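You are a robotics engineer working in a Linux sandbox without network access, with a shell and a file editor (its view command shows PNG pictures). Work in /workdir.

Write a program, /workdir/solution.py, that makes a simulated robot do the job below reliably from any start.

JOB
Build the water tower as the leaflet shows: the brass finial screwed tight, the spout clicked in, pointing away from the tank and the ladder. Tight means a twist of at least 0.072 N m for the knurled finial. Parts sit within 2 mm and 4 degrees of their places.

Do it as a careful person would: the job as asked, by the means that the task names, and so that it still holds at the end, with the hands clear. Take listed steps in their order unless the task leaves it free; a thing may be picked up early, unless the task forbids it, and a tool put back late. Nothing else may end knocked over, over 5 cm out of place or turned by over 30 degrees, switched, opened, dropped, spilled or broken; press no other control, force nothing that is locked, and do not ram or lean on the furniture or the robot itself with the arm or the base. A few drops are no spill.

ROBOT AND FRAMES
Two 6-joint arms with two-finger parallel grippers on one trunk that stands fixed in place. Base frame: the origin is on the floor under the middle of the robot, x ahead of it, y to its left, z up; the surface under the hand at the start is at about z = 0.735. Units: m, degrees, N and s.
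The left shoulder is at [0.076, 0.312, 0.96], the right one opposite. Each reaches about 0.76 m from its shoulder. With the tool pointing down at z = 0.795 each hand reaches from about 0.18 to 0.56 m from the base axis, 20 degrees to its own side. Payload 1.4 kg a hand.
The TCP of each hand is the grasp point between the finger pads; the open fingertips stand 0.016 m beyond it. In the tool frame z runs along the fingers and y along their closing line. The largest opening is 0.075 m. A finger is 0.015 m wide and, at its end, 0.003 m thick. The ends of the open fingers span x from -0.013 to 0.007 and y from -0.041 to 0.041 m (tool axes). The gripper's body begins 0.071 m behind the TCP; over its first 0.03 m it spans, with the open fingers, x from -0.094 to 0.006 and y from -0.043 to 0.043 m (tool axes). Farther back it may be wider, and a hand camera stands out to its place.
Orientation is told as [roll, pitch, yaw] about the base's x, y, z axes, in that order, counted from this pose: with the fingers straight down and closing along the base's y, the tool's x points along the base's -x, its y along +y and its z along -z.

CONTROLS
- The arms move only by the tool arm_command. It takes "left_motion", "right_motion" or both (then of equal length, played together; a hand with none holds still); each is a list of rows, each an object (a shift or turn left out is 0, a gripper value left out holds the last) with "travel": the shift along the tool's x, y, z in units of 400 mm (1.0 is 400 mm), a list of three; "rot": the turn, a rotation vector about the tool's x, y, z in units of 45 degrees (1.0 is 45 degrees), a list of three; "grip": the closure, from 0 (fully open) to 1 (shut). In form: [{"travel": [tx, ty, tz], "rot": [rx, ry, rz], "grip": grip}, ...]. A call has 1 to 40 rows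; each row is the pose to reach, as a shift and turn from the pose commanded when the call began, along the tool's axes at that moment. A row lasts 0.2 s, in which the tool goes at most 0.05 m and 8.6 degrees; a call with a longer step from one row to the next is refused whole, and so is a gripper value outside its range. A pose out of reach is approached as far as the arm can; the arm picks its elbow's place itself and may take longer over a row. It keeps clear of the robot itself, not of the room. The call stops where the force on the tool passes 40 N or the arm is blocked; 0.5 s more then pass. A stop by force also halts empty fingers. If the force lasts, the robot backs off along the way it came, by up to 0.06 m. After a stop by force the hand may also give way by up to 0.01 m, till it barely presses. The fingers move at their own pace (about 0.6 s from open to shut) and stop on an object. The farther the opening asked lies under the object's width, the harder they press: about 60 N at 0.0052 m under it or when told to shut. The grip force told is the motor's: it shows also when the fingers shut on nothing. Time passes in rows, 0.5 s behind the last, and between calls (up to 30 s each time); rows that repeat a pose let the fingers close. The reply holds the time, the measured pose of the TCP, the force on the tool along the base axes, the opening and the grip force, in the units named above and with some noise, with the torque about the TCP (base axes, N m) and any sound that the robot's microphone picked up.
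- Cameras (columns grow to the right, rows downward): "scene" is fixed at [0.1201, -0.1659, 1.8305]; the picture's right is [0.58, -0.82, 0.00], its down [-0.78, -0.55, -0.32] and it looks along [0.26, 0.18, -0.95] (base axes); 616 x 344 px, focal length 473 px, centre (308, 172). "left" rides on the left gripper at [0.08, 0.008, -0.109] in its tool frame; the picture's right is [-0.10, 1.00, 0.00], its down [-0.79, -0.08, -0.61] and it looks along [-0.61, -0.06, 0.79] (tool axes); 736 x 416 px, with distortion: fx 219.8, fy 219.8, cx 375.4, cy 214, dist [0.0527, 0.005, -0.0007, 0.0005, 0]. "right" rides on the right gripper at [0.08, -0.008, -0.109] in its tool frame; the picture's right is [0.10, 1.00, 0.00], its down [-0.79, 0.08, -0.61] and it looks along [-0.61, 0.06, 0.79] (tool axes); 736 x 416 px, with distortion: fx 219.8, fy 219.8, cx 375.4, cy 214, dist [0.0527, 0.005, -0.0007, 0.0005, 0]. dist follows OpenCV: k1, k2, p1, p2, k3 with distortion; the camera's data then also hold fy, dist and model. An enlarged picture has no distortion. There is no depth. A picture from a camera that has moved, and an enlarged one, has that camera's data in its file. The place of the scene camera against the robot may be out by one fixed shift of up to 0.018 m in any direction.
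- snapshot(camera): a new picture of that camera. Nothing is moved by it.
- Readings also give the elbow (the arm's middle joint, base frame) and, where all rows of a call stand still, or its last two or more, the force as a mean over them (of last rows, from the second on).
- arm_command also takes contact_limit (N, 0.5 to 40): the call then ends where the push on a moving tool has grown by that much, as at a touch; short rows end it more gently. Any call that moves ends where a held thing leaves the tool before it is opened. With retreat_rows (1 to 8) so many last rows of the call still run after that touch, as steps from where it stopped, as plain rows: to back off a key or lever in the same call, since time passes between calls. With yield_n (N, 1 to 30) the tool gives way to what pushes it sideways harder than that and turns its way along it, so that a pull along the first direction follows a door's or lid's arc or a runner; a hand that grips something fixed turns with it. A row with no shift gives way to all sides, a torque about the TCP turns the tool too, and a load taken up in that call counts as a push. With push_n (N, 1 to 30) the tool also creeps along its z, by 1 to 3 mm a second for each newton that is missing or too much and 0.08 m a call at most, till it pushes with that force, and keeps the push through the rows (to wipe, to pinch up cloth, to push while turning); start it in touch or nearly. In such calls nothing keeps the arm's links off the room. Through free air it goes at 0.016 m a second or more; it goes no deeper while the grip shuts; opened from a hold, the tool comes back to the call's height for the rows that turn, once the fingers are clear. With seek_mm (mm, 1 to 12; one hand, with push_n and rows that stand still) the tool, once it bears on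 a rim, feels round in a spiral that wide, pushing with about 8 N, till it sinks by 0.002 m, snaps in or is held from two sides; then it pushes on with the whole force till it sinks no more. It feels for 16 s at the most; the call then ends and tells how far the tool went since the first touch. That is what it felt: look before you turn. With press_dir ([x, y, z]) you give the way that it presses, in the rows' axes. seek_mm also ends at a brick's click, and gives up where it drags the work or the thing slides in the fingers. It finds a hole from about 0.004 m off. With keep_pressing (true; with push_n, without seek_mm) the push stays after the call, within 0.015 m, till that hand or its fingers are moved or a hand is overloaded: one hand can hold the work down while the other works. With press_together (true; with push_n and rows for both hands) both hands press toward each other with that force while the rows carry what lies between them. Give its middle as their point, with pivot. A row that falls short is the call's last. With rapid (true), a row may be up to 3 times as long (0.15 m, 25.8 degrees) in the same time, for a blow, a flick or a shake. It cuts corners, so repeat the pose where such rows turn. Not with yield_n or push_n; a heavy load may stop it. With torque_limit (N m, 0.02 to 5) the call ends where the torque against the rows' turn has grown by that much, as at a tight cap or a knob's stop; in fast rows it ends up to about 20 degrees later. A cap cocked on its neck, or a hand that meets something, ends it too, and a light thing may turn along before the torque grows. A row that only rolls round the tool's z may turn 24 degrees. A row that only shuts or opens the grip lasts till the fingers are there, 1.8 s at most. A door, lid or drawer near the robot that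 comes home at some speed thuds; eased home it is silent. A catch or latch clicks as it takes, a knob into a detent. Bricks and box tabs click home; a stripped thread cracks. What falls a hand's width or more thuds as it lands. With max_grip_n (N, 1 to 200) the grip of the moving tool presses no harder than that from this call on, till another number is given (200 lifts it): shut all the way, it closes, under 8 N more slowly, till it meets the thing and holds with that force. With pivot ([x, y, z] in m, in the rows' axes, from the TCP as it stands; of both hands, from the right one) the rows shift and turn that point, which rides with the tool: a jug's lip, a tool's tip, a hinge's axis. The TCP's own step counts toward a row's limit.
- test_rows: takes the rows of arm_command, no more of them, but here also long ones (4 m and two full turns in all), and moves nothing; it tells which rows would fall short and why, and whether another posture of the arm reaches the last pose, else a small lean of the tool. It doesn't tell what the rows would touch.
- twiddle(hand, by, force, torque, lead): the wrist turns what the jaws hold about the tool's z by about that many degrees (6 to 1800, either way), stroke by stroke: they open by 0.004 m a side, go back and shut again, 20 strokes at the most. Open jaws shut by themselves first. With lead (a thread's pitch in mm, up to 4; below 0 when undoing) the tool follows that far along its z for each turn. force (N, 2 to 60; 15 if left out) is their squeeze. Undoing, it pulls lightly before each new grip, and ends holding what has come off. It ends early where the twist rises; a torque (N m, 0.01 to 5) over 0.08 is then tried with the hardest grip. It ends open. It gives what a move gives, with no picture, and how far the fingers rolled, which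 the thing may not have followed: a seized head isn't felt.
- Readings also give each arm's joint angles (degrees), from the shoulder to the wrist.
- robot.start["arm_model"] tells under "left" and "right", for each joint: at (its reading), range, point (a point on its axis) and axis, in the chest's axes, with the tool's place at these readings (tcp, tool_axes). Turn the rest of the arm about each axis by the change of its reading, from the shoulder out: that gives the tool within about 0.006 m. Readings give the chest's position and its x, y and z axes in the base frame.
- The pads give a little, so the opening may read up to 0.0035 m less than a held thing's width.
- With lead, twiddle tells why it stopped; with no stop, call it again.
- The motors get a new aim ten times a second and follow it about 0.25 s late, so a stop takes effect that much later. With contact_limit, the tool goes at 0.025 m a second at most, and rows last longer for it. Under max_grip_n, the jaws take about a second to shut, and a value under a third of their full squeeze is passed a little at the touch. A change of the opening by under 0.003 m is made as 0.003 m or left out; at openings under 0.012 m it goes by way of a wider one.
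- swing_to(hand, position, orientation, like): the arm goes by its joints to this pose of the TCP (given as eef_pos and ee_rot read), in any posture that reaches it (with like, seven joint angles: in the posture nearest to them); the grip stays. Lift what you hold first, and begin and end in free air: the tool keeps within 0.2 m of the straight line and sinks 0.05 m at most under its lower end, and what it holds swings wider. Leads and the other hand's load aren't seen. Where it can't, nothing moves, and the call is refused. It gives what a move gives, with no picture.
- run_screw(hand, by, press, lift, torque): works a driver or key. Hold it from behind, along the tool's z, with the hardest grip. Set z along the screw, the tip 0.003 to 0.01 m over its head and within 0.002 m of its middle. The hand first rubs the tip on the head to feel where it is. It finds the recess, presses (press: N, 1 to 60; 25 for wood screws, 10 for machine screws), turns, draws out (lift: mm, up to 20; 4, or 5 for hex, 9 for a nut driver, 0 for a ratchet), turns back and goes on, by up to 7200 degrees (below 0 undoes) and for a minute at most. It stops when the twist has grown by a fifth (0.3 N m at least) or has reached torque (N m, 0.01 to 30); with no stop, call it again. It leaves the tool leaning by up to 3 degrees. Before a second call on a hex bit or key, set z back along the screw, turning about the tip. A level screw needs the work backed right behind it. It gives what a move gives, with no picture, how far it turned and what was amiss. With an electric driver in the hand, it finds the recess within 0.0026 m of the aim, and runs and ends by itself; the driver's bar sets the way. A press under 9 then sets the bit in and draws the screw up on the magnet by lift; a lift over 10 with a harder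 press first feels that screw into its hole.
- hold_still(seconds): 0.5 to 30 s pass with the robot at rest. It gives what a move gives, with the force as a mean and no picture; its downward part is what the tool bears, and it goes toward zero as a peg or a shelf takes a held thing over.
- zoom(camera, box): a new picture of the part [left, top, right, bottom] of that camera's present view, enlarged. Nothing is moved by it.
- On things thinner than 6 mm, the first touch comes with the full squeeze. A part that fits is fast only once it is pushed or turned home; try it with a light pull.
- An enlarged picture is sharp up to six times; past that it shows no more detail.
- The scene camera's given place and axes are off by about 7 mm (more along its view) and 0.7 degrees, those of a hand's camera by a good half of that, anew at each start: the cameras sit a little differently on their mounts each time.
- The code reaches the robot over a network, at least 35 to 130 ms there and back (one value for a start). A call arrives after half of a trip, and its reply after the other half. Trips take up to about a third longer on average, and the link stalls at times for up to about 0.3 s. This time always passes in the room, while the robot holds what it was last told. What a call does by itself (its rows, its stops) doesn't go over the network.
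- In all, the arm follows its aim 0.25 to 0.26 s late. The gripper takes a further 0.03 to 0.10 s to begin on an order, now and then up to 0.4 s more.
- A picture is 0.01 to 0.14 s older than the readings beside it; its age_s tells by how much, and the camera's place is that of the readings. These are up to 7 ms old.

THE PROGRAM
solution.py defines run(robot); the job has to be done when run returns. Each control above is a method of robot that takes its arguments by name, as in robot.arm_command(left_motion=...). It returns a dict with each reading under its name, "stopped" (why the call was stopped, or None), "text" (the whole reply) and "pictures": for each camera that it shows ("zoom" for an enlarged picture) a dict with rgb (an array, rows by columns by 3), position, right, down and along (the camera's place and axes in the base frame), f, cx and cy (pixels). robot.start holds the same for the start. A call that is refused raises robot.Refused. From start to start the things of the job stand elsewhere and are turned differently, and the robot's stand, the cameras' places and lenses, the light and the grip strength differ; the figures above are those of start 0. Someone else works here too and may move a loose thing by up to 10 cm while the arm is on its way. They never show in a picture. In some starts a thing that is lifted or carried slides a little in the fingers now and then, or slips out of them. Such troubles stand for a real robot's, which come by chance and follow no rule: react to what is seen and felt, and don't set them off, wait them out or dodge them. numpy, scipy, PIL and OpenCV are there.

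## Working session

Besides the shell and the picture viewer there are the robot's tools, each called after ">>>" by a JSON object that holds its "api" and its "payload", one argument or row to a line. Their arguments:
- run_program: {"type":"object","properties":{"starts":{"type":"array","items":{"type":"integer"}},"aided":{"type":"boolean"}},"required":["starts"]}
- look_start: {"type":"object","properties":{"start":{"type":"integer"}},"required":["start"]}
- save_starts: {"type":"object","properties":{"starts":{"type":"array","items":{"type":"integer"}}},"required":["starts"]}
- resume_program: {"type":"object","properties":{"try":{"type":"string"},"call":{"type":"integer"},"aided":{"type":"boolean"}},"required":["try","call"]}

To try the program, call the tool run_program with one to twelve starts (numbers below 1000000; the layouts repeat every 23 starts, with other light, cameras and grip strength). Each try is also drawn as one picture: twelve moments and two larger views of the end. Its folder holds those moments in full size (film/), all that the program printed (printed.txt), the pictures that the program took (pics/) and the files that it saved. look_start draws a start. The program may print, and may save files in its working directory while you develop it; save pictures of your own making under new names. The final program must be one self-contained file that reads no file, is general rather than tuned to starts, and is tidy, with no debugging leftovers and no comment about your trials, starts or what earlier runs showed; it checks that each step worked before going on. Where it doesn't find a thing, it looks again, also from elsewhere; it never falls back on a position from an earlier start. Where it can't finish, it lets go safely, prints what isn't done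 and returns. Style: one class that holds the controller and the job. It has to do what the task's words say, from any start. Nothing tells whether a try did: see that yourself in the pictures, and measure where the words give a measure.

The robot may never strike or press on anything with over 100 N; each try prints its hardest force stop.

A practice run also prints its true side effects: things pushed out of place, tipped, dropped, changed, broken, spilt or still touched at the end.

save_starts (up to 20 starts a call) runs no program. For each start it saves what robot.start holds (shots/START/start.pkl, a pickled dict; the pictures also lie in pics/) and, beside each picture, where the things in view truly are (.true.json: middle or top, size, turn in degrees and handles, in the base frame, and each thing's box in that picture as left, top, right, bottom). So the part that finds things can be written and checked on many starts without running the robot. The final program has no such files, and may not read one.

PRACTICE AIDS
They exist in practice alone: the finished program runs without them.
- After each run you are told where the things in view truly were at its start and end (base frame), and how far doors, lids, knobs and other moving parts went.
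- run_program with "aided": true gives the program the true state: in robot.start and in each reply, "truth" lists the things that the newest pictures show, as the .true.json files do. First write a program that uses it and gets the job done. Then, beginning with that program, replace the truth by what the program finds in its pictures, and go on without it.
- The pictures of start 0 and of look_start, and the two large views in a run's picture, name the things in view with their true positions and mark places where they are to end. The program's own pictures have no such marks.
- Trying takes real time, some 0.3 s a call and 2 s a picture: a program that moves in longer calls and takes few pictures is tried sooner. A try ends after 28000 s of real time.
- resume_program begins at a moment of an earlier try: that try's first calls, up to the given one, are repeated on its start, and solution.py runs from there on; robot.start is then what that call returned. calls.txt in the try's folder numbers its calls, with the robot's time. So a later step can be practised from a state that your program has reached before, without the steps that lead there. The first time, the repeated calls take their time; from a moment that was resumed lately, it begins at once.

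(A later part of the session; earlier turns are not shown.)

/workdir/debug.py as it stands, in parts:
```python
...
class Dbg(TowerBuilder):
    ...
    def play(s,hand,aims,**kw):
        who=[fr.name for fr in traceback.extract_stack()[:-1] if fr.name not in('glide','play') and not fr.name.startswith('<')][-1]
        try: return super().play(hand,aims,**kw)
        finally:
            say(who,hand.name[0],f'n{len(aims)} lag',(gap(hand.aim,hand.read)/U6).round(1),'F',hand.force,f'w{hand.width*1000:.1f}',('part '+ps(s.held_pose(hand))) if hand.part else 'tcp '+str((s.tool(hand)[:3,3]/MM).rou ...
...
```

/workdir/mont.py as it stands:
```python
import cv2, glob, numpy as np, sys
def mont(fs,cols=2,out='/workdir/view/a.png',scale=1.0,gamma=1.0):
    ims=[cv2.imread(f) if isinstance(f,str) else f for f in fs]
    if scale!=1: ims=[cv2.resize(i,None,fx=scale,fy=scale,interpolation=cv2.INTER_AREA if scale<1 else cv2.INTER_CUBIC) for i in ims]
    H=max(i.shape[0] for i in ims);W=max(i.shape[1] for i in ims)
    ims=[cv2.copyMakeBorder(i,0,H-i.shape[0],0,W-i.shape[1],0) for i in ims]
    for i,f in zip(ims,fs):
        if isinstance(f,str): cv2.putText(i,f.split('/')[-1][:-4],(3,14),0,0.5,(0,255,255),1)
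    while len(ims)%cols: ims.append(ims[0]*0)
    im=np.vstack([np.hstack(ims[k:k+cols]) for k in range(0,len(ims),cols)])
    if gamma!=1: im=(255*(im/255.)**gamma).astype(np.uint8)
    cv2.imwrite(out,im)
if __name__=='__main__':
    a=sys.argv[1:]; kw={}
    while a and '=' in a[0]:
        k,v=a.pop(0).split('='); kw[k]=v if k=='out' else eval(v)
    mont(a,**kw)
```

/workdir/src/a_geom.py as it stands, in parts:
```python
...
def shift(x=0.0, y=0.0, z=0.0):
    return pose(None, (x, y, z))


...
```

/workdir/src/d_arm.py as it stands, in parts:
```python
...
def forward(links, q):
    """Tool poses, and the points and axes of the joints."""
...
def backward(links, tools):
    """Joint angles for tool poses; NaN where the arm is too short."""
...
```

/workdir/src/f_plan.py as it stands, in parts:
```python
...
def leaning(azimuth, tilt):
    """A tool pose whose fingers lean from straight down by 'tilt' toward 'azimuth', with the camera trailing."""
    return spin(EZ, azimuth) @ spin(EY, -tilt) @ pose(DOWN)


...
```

View /workdir/runs/007_start0/film.png

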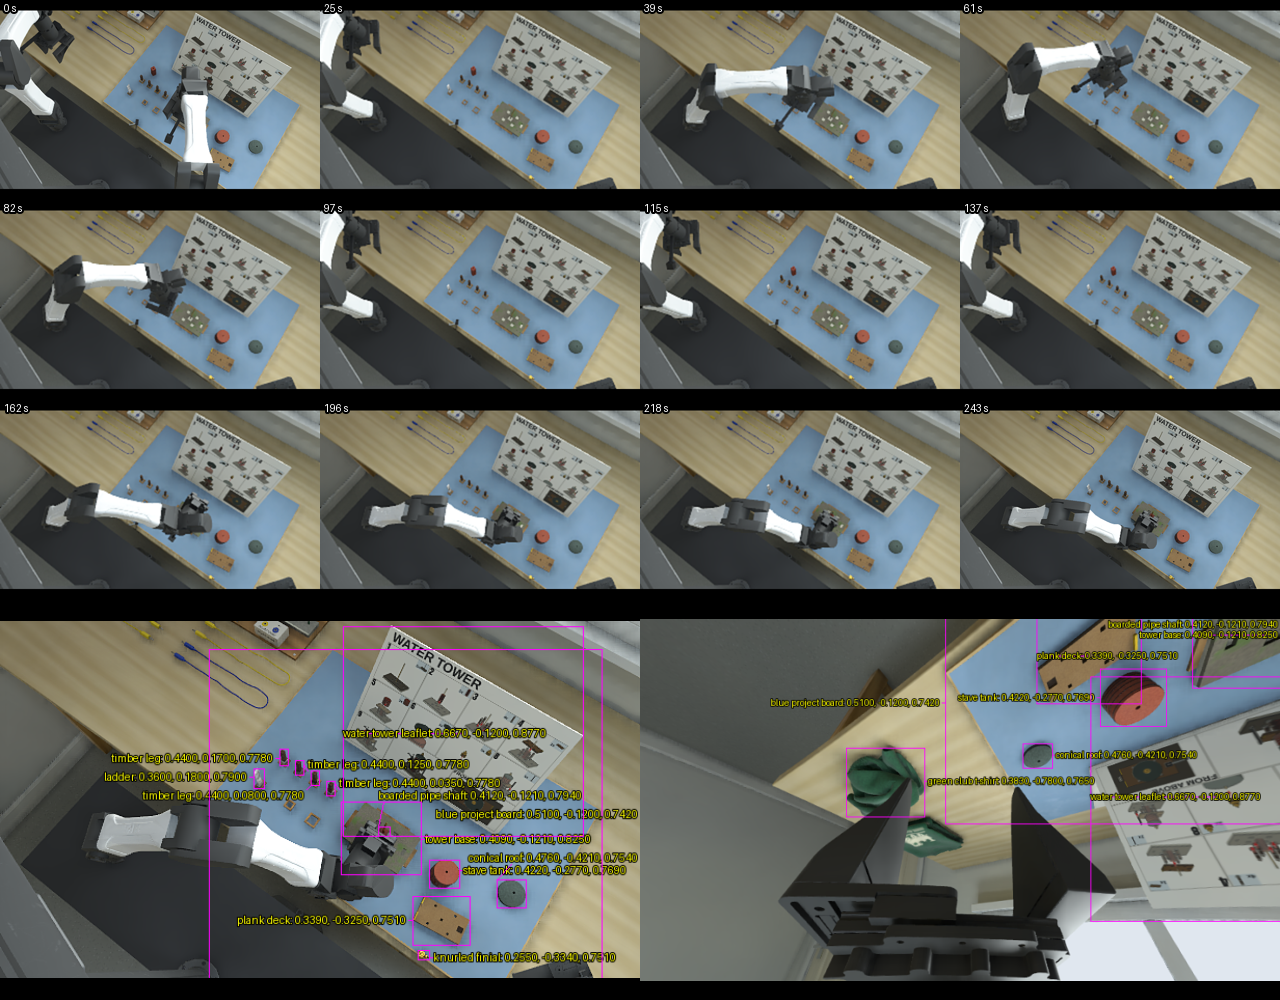

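```bash
cd /workdir; ls runs/007_start0/fits | tail -22 | tr '\n' ' '; cd runs/007_start0/fits; python3 /workdir/mont.py cols=2 0087*refit* 0097*hold* 0104*hold* 0113*hold* 0122*hold* 0143*hold*
```

```text
0075_050_identify.jpg 0075_051_identify.jpg 0075_052_identify.jpg 0079_053_identify.jpg 0079_054_identify.jpg 0079_055_identify.jpg 0079_056_identify.jpg 0079_057_identify.jpg 0084_058_refit.jpg 0087_059_refit.jpg 0093_060_check_hold.jpg 0097_061_check_hold.jpg 0100_062_check_hold.jpg 0104_063_check_hold.jpg 0113_064_check_hold.jpg 0122_065_check_hold.jpg 0126_066_look.jpg 0126_067_check_hold.jpg 0130_068_look.jpg 0130_069_check_hold.jpg 0139_070_check_hold.jpg 0143_071_check_hold.jpg 
```

View /workdir/view/a.png

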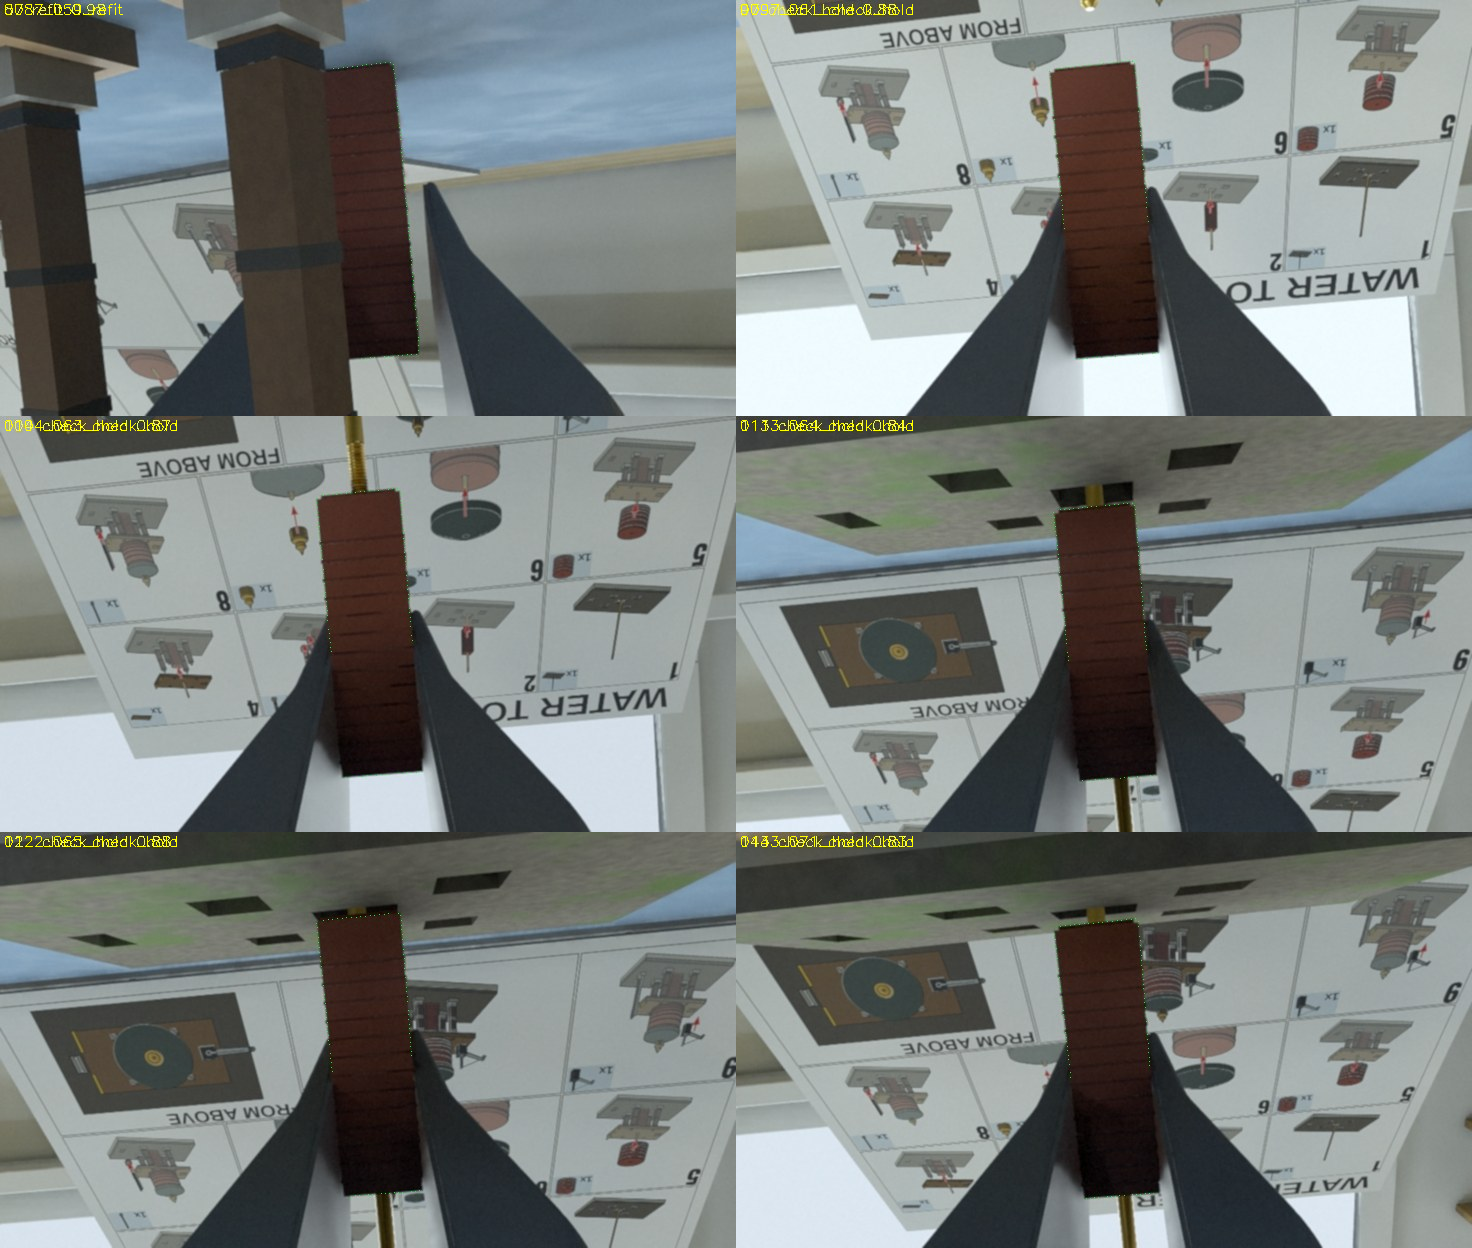

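```bash
cd /workdir; python3 - <<'E'
from mont import *
P='runs/007_start0/pics/'
ims=[]
for f,(x,y) in (('097_zoom',(300,40)),('113_zoom',(300,55)),('087_zoom',(215,0)),('087_zoom',(0,40)),('104_zoom',(300,40)),('084_zoom',(300,40))):
    im=cv2.imread(P+f+'.png'); ims.append(cv2.resize(im[y:y+75,x:x+130],None,fx=5,fy=5,interpolation=cv2.INTER_CUBIC))
ims[-1]=cv2.imread(P+'084_zoom.png')[:375,:650]
mont(ims,cols=2,gamma=0.65)
E
sed -e 's/  */ /g' runs/007_start0/log.txt | awk '/^\[(3[6-9]|[4-7][0-9])\]/' | grep -v travel | cut -d' ' -f1-4 | tr '\n' ';'
```

```text
[36] fit identify 0.83/282;[36] fit identify 0.30/274;[36] fit identify 0.29/286;[36] fit identify 0.24/272;[36] fit identify 0.29/285;[37] fit identify 0.59/320;[37] fit identify 0.85/320;[37] fit identify 0.55/320;[37] fit identify 0.84/320;[37] fit identify 0.16/320;[38] fit identify 1.00/255;[41] fit look 0.76/434;[42] fit identify 0.85/287;[42] fit identify 0.17/254;[42] fit identify 0.12/256;[42] fit identify 0.11/219;[42] fit identify 0.17/219;[44] fit identify 0.13/128;[44] fit identify 0.19/129;[44] fit identify 0.06/134;[44] fit identify 0.14/124;[44] fit identify 0.06/123;[45] fit identify 0.46/153;[45] fit identify 0.33/163;[45] fit identify 0.38/159;[45] fit identify 0.21/177;[48] fit look 0.80/400;[52] fit look 0.78/433;[55] fit look 0.80/409;[56] fit identify 0.94/208;[56] fit identify 0.94/208;[56] fit identify 0.51/194;[56] fit identify 0.44/124;[56] fit identify 0.40/139;[59] fit identify 0.23/90;[59] fit identify 0.15/92;[59] fit identify 0.22/95;[59] fit identify 0.17/106;[59] fit identify 0.20/85;[62] fit look 0.84/441;[65] fit identify 0.10/99;[65] fit identify 0.19/108;[65] fit identify 0.15/103;[65] fit identify 0.16/105;[65] fit identify 0.10/104;[68] fit look 0.88/437;[70] fit identify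 0.31/94;[70] fit identify 0.27/89;[70] fit identify 0.25/99;[70] fit identify 0.31/91;[70] fit identify 0.29/96;[73] fit look 0.79/392;[75] fit identify 0.16/190;[75] fit identify 0.15/184;[75] fit identify 0.15/193;[75] fit identify 0.11/157;[75] fit identify 0.11/155;[78] fit look 0.84/232;[79] fit identify 0.79/152;[79] fit identify 0.80/152;[79] fit identify 0.23/181;[79] fit identify 0.76/152;[79] fit identify 0.48/145;[79] PLAN shaft left;[ WARN:0@0.010] global loadsave.cpp:275 findDecoder imread_('runs/007_start0/pics/097_zoom.png'): can't open/read file: check file path/integrity
Traceback (most recent call last):
  File "<stdin>", line 5, in <module>
TypeError: 'NoneType' object is not subscriptable
```

View /workdir/view/a.png

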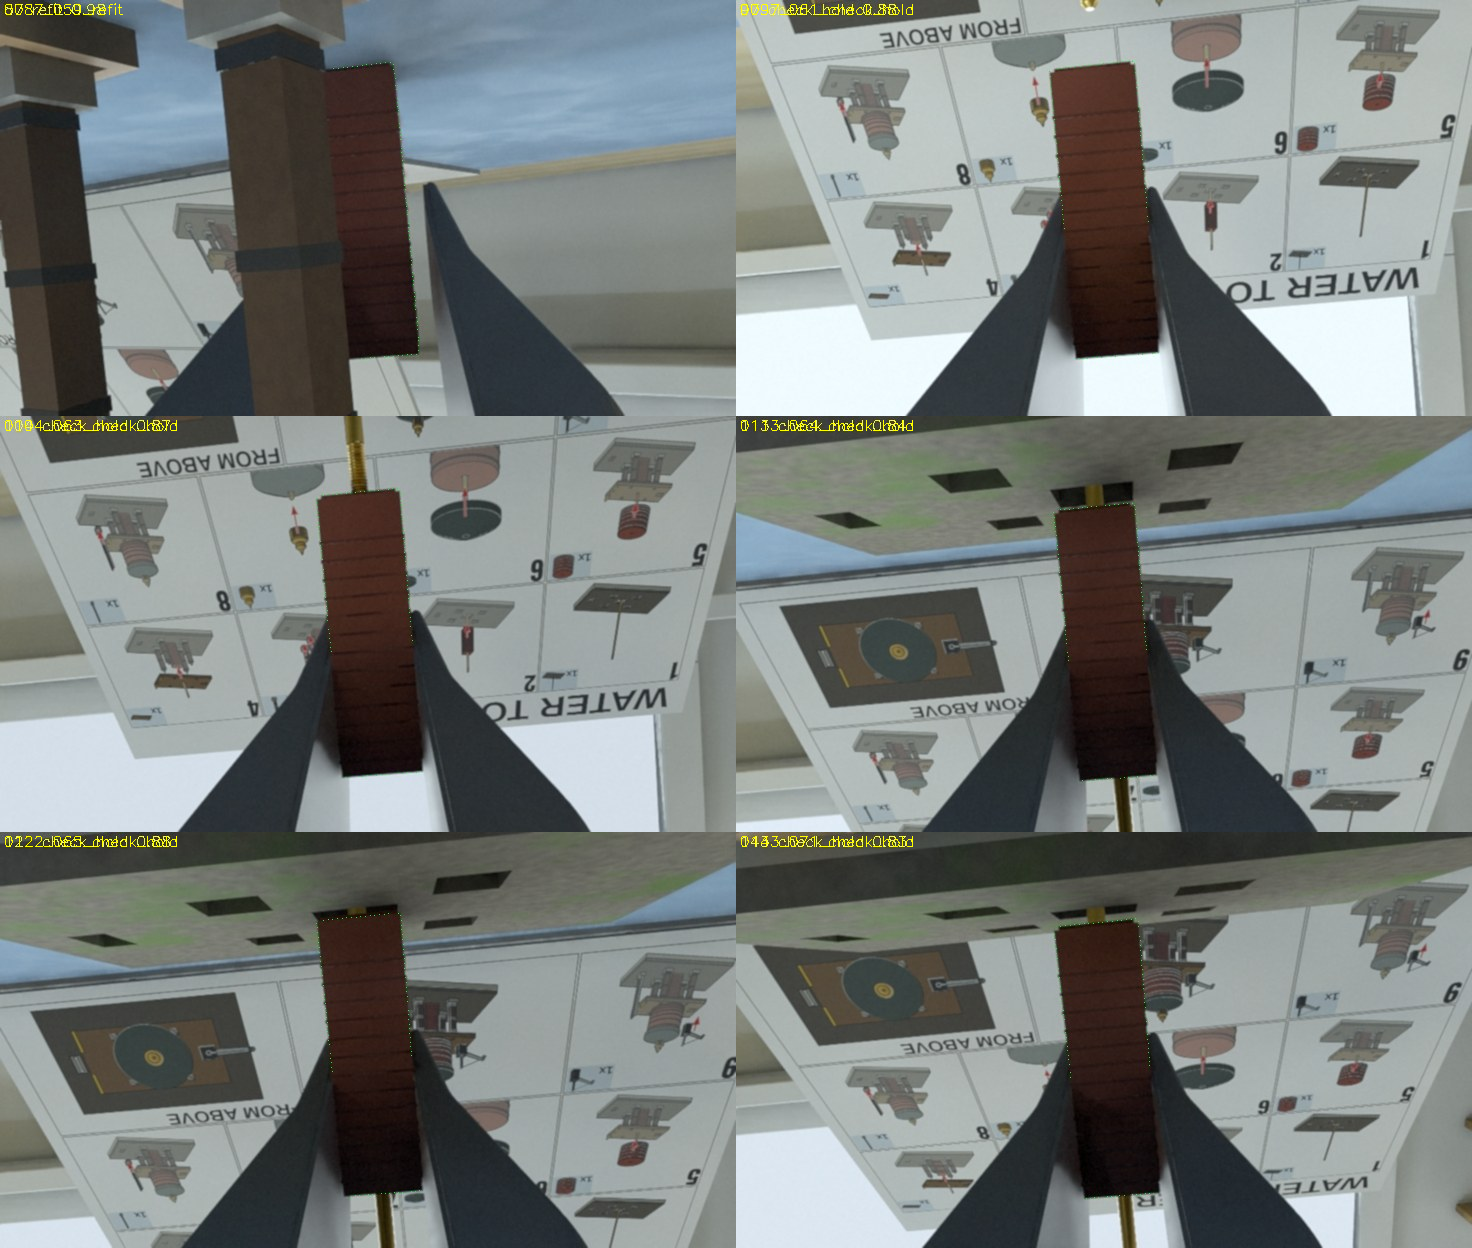

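```bash
cd /workdir; ls runs/007_start0/pics | grep png | tr '\n' ' '; python3 - <<'E'
from mont import *
P='runs/007_start0/fits/'
ims=[]
for f,(x,y) in (('0097*hold*',(300,40)),('0113*hold*',(300,55)),('0087*',(215,0)),('0087*',(0,40))):
    im=cv2.imread(glob.glob(P+f)[0]); ims.append(cv2.resize(im[y:y+75,x:x+130],None,fx=5,fy=5,interpolation=cv2.INTER_CUBIC))
ims+=[cv2.imread(glob.glob(P+f)[0])[:375,:650] for f in('0056*','0079*')]
mont(ims,cols=2)
E
```

```text
000_left.png 000_right.png 000_scene.png 006_zoom.png 007_right.png 008_right.png 009_zoom.png 011_right.png 012_zoom.png 015_right.png 016_zoom.png 018_right.png 019_zoom.png 024_zoom.png 025_left.png 026_left.png 027_zoom.png 029_left.png 030_zoom.png 033_left.png 034_zoom.png 036_left.png 037_zoom.png 041_right.png 042_zoom.png 043_zoom.png 044_zoom.png 048_left.png 049_zoom.png 051_zoom.png 052_zoom.png 053_zoom.png 057_right.png 058_zoom.png 063_left.png 067_right.png 068_zoom.png 069_zoom.png 070_zoom.png 071_zoom.png 076_left.png 077_zoom.png 078_zoom.png 079_zoom.png 083_right.png 084_zoom.png 085_zoom.png 089_left.png 090_zoom.png 091_zoom.png 095_right.png 096_zoom.png 101_left.png 102_zoom.png 106_zoom.png 112_zoom.png 116_left.png 117_zoom.png 120_zoom.png 125_zoom.png 136_zoom.png 146_zoom.png 150_zoom.png 155_zoom.png 165_zoom.png 169_zoom.png 
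```

View /workdir/view/a.png

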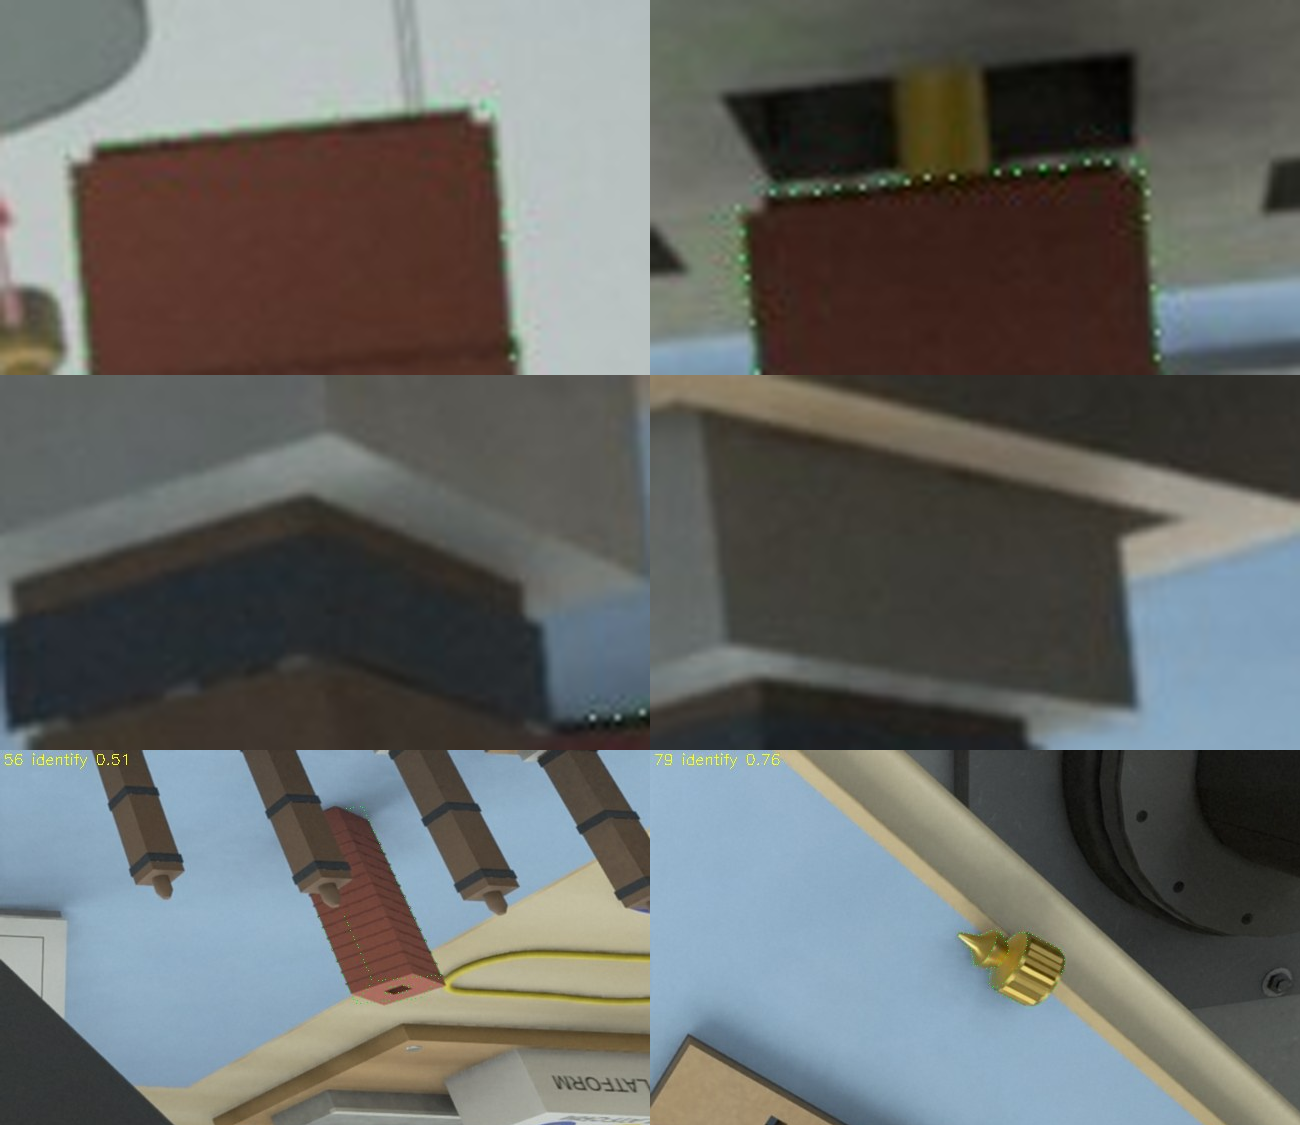

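```bash
cd /workdir; sed -n 1,12p runs/007_start0/calls.txt; grep -v -E "arm_command|zoom|snapshot" runs/007_start0/calls.txt | head -5; cat > solution.py <<'E'
import sys; sys.path.insert(0,'/workdir')
from debug import *
def run(robot):
    b=Dbg(robot); rng=np.random.default_rng(0); out=[]; t0=time.time()
    for name,az,tl in(('left',0,50),('right',60,30)):
        h=b.hands[name]
        b.go(h,shift(-0.03,0.06 if name=='left' else -0.1,0.21)@leaning(az,tl))
        qc=backward(h.links,h.aim[None])[0]; q0=qc.copy()
        for k in range(70):
            mode=0 if k<40 else 1 if k<55 else 2
            qn=q0+rng.normal(0,1,6)*np.array([.25,.25,.3,.5,.5,.5])*DEG*(1 if k%4 else 3)
            if mode==0: qs=[qn]*(1+2*(k%2))
            elif mode==1: qs=[qn+a*np.array([.3,.3,.4,.6,.6,.6])*DEG for a in(1,-.8,.6,-.4,.2,0,0)]
            else: qs=[qn+a*np.array([.3,.3,.4,.6,.6,.6])*DEG for a in(2,2,1.3,.7,.3,0,0)]
            before=h.q.copy()
            r=b.play(h,forward(h.links,np.array(qs))[0])
            out.append((name,mode,len(qs),before,qn,h.q.copy(),np.array(r[name+'_joint angles'])[JOINTS]*DEG,h.force,gap(h.aim,h.read)))
    pickle.dump(out,open('stick.pkl','wb')); print(r['text']); print(time.time()-t0)
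E
```

```text
1 0.8 s arm_command
2 1.5 s arm_command
3 4.8 s arm_command
4 7.3 s arm_command
5 7.4 s zoom
6 7.4 s snapshot
7 7.5 s snapshot
8 7.6 s zoom
9 11.2 s arm_command
10 11.3 s snapshot
11 11.3 s zoom
12 16.8 s arm_command
```

>>> {"api": "run_program", "payload": {
  "starts": [0,3]
}}

```text
start 0: the program ran to its end; ended at 216 s after 144 calls; force stops 0; side effects: none; picture: runs/008_start0/film.png
truly, at the start (base frame, m): boarded pipe shaft middle [0.502, 0.147, 0.775], turned -24.0 degrees; timber leg middle [0.44, 0.17, 0.778], turned -90.0 degrees; timber leg middle [0.44, 0.125, 0.778], turned -90.0 degrees; timber leg middle [0.44, 0.08, 0.778], turned -90.0 degrees; timber leg middle [0.44, 0.035, 0.778], turned -90.0 degrees; plank deck middle [0.339, -0.325, 0.751], turned 97.0 degrees; stave tank middle [0.422, -0.277, 0.769], turned -109.0 degrees; conical roof middle [0.476, -0.421, 0.754], turned 127.0 degrees; ladder middle [0.36, 0.18, 0.79], turned -90.0 degrees; knurled finial middle [0.255, -0.334, 0.751], turned 12.0 degrees; filler spout middle [0.247, 0.075, 0.75], turned -61.0 degrees; tower base middle [0.415, -0.12, 0.822], turned -90.0 degrees; blue project board middle [0.51, -0.12, 0.742], turned -90.0 degrees; blue plug middle [0.52, 0.574, 0.741], turned 180.0 degrees; blue lead middle [0.54, 0.421, 0.737]; water tower leaflet middle [0.667, -0.12, 0.877], turned -90.0 degrees
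truly, at the end (base frame, m): boarded pipe shaft middle [0.502, 0.147, 0.775], turned -24.0 degrees; timber leg middle [0.44, 0.17, 0.778], turned -90.0 degrees; timber leg middle [0.44, 0.125, 0.778], turned -90.0 degrees; timber leg middle [0.44, 0.08, 0.778], turned -90.0 degrees; timber leg middle [0.44, 0.035, 0.778], turned -90.0 degrees; plank deck middle [0.339, -0.325, 0.751], turned 97.0 degrees; stave tank middle [0.422, -0.277, 0.769], turned -109.0 degrees; conical roof middle [0.476, -0.421, 0.754], turned 127.0 degrees; ladder middle [0.36, 0.18, 0.79], turned -90.0 degrees; knurled finial middle [0.255, -0.334, 0.751], turned 12.0 degrees; filler spout middle [0.247, 0.075, 0.75], turned -61.0 degrees; tower base middle [0.415, -0.12, 0.822], turned -90.0 degrees; blue project board middle [0.51, -0.12, 0.742], turned -90.0 degrees; water tower leaflet middle [0.667, -0.12, 0.877], turned -90.0 degrees; blue lead middle [0.54, 0.421, 0.737]; blue plug middle [0.52, 0.574, 0.741], turned 180.0 degrees
clock: 216.2
left_eef_pos: [0.2486, 0.4691, 0.9992]
left_ee_rot: [0.0, -15.1, 40.5]
left_wrist_force: [-0.3, -0.6, -0.7]
left_wrist_torque: [0.03, -0.02, 0.02]
left_gripper_width: 0.075
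left_grip_force: 0.0
left_joint angles: [-41.9, -8.3, 0.0, 107.2, 66.0, 89.6, -1.3]
left_elbow: [0.046, 0.2879, 1.2209]
right_eef_pos: [0.3874, -0.2307, 0.9561]
right_ee_rot: [0.3, -30.5, 59.8]
right_wrist_force: [-0.7, 1.2, -1.6]
right_wrist_torque: [0.02, 0.03, -0.07]
right_gripper_width: 0.075
right_grip_force: 0.0
right_joint angles: [5.3, 2.6, 0.0, 108.4, 50.3, 65.4, -50.4]
right_elbow: [0.0918, -0.2969, 1.2239]
right joints allow a turn about the tool's z of: [180.0, -60.0]
chest position: [-0.0001, 0.0, 0.96]
chest axes: [[1.0, 0.0, 0.0], [0.0, 1.0, 0.0], [0.0, 0.0, 1.0]]
162.15119242668152

start 3: the program ran to its end; ended at 216 s after 144 calls; force stops 0; side effects: none; picture: runs/008_start3/film.png
truly, at the start (base frame, m): boarded pipe shaft middle [0.353, 0.251, 0.775], turned 65.0 degrees; timber leg middle [0.54, 0.27, 0.778], turned -90.0 degrees; timber leg middle [0.54, 0.225, 0.778], turned -90.0 degrees; timber leg middle [0.54, 0.18, 0.778], turned -90.0 degrees; timber leg middle [0.54, 0.135, 0.778], turned -90.0 degrees; plank deck middle [0.426, -0.171, 0.751], turned 38.0 degrees; stave tank middle [0.4, -0.287, 0.769], turned -9.0 degrees; conical roof middle [0.587, -0.295, 0.754], turned -105.0 degrees; ladder middle [0.46, 0.28, 0.79], turned -90.0 degrees; knurled finial middle [0.497, -0.279, 0.751], turned -115.0 degrees; filler spout middle [0.37, 0.155, 0.75], turned 156.0 degrees; tower base middle [0.515, -0.02, 0.822], turned -90.0 degrees; green club t-shirt middle [0.484, -0.68, 0.765], its own corners (two of the hem, then the upper outer ends) [[0.406, -0.659, 0.737], [0.472, -0.709, 0.74], [0.471, -0.766, 0.736], [0.429, -0.591, 0.736]], the middle of its top edge [0.582, -0.705, 0.744], 18% lying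 open; blue project board middle [0.61, -0.02, 0.742], turned -90.0 degrees
truly, at the end (base frame, m): boarded pipe shaft middle [0.353, 0.251, 0.775], turned 65.0 degrees; timber leg middle [0.54, 0.27, 0.778], turned -90.0 degrees; timber leg middle [0.54, 0.225, 0.778], turned -90.0 degrees; timber leg middle [0.54, 0.18, 0.778], turned -90.0 degrees; timber leg middle [0.54, 0.135, 0.778], turned -90.0 degrees; plank deck middle [0.426, -0.171, 0.751], turned 38.0 degrees; stave tank middle [0.4, -0.287, 0.769], turned -9.0 degrees; conical roof middle [0.587, -0.295, 0.754], turned -105.0 degrees; ladder middle [0.46, 0.28, 0.79], turned -90.0 degrees; knurled finial middle [0.497, -0.279, 0.751], turned -115.0 degrees; filler spout middle [0.37, 0.155, 0.75], turned 156.0 degrees; tower base middle [0.515, -0.02, 0.822], turned -90.0 degrees; blue project board middle [0.61, -0.02, 0.742], turned -90.0 degrees; water tower leaflet middle [0.767, -0.02, 0.877], turned -90.0 degrees
clock: 215.9
left_eef_pos: [0.248, 0.4704, 0.9994]
left_ee_rot: [0.0, -15.2, 40.1]
left_wrist_force: [-0.8, 0.0, 0.1]
left_wrist_torque: [0.01, 0.03, 0.0]
left_gripper_width: 0.075
left_grip_force: 0.0
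left_joint angles: [-42.2, -8.3, 0.0, 107.2, 65.9, 89.4, -2.1]
left_elbow: [0.0459, 0.288, 1.2208]
right_eef_pos: [0.473, -0.1115, 0.9583]
right_ee_rot: [-0.3, -30.6, 60.0]
right_wrist_force: [-4.3, -1.1, -2.0]
right_wrist_torque: [0.03, 0.02, -0.04]
right_gripper_width: 0.075
right_grip_force: 0.0
right_joint angles: [20.9, 25.4, 0.0, 80.0, 49.8, 71.5, -35.0]
right_elbow: [0.1839, -0.2519, 1.1991]
right joints allow a turn about the tool's z of: [160.0, -80.0]
chest position: [0.0001, 0.0001, 0.96]
chest axes: [[1.0, 0.0, 0.0], [0.0, 1.0, 0.0], [0.0, 0.0, 1.0]]
156.2085428237915
```

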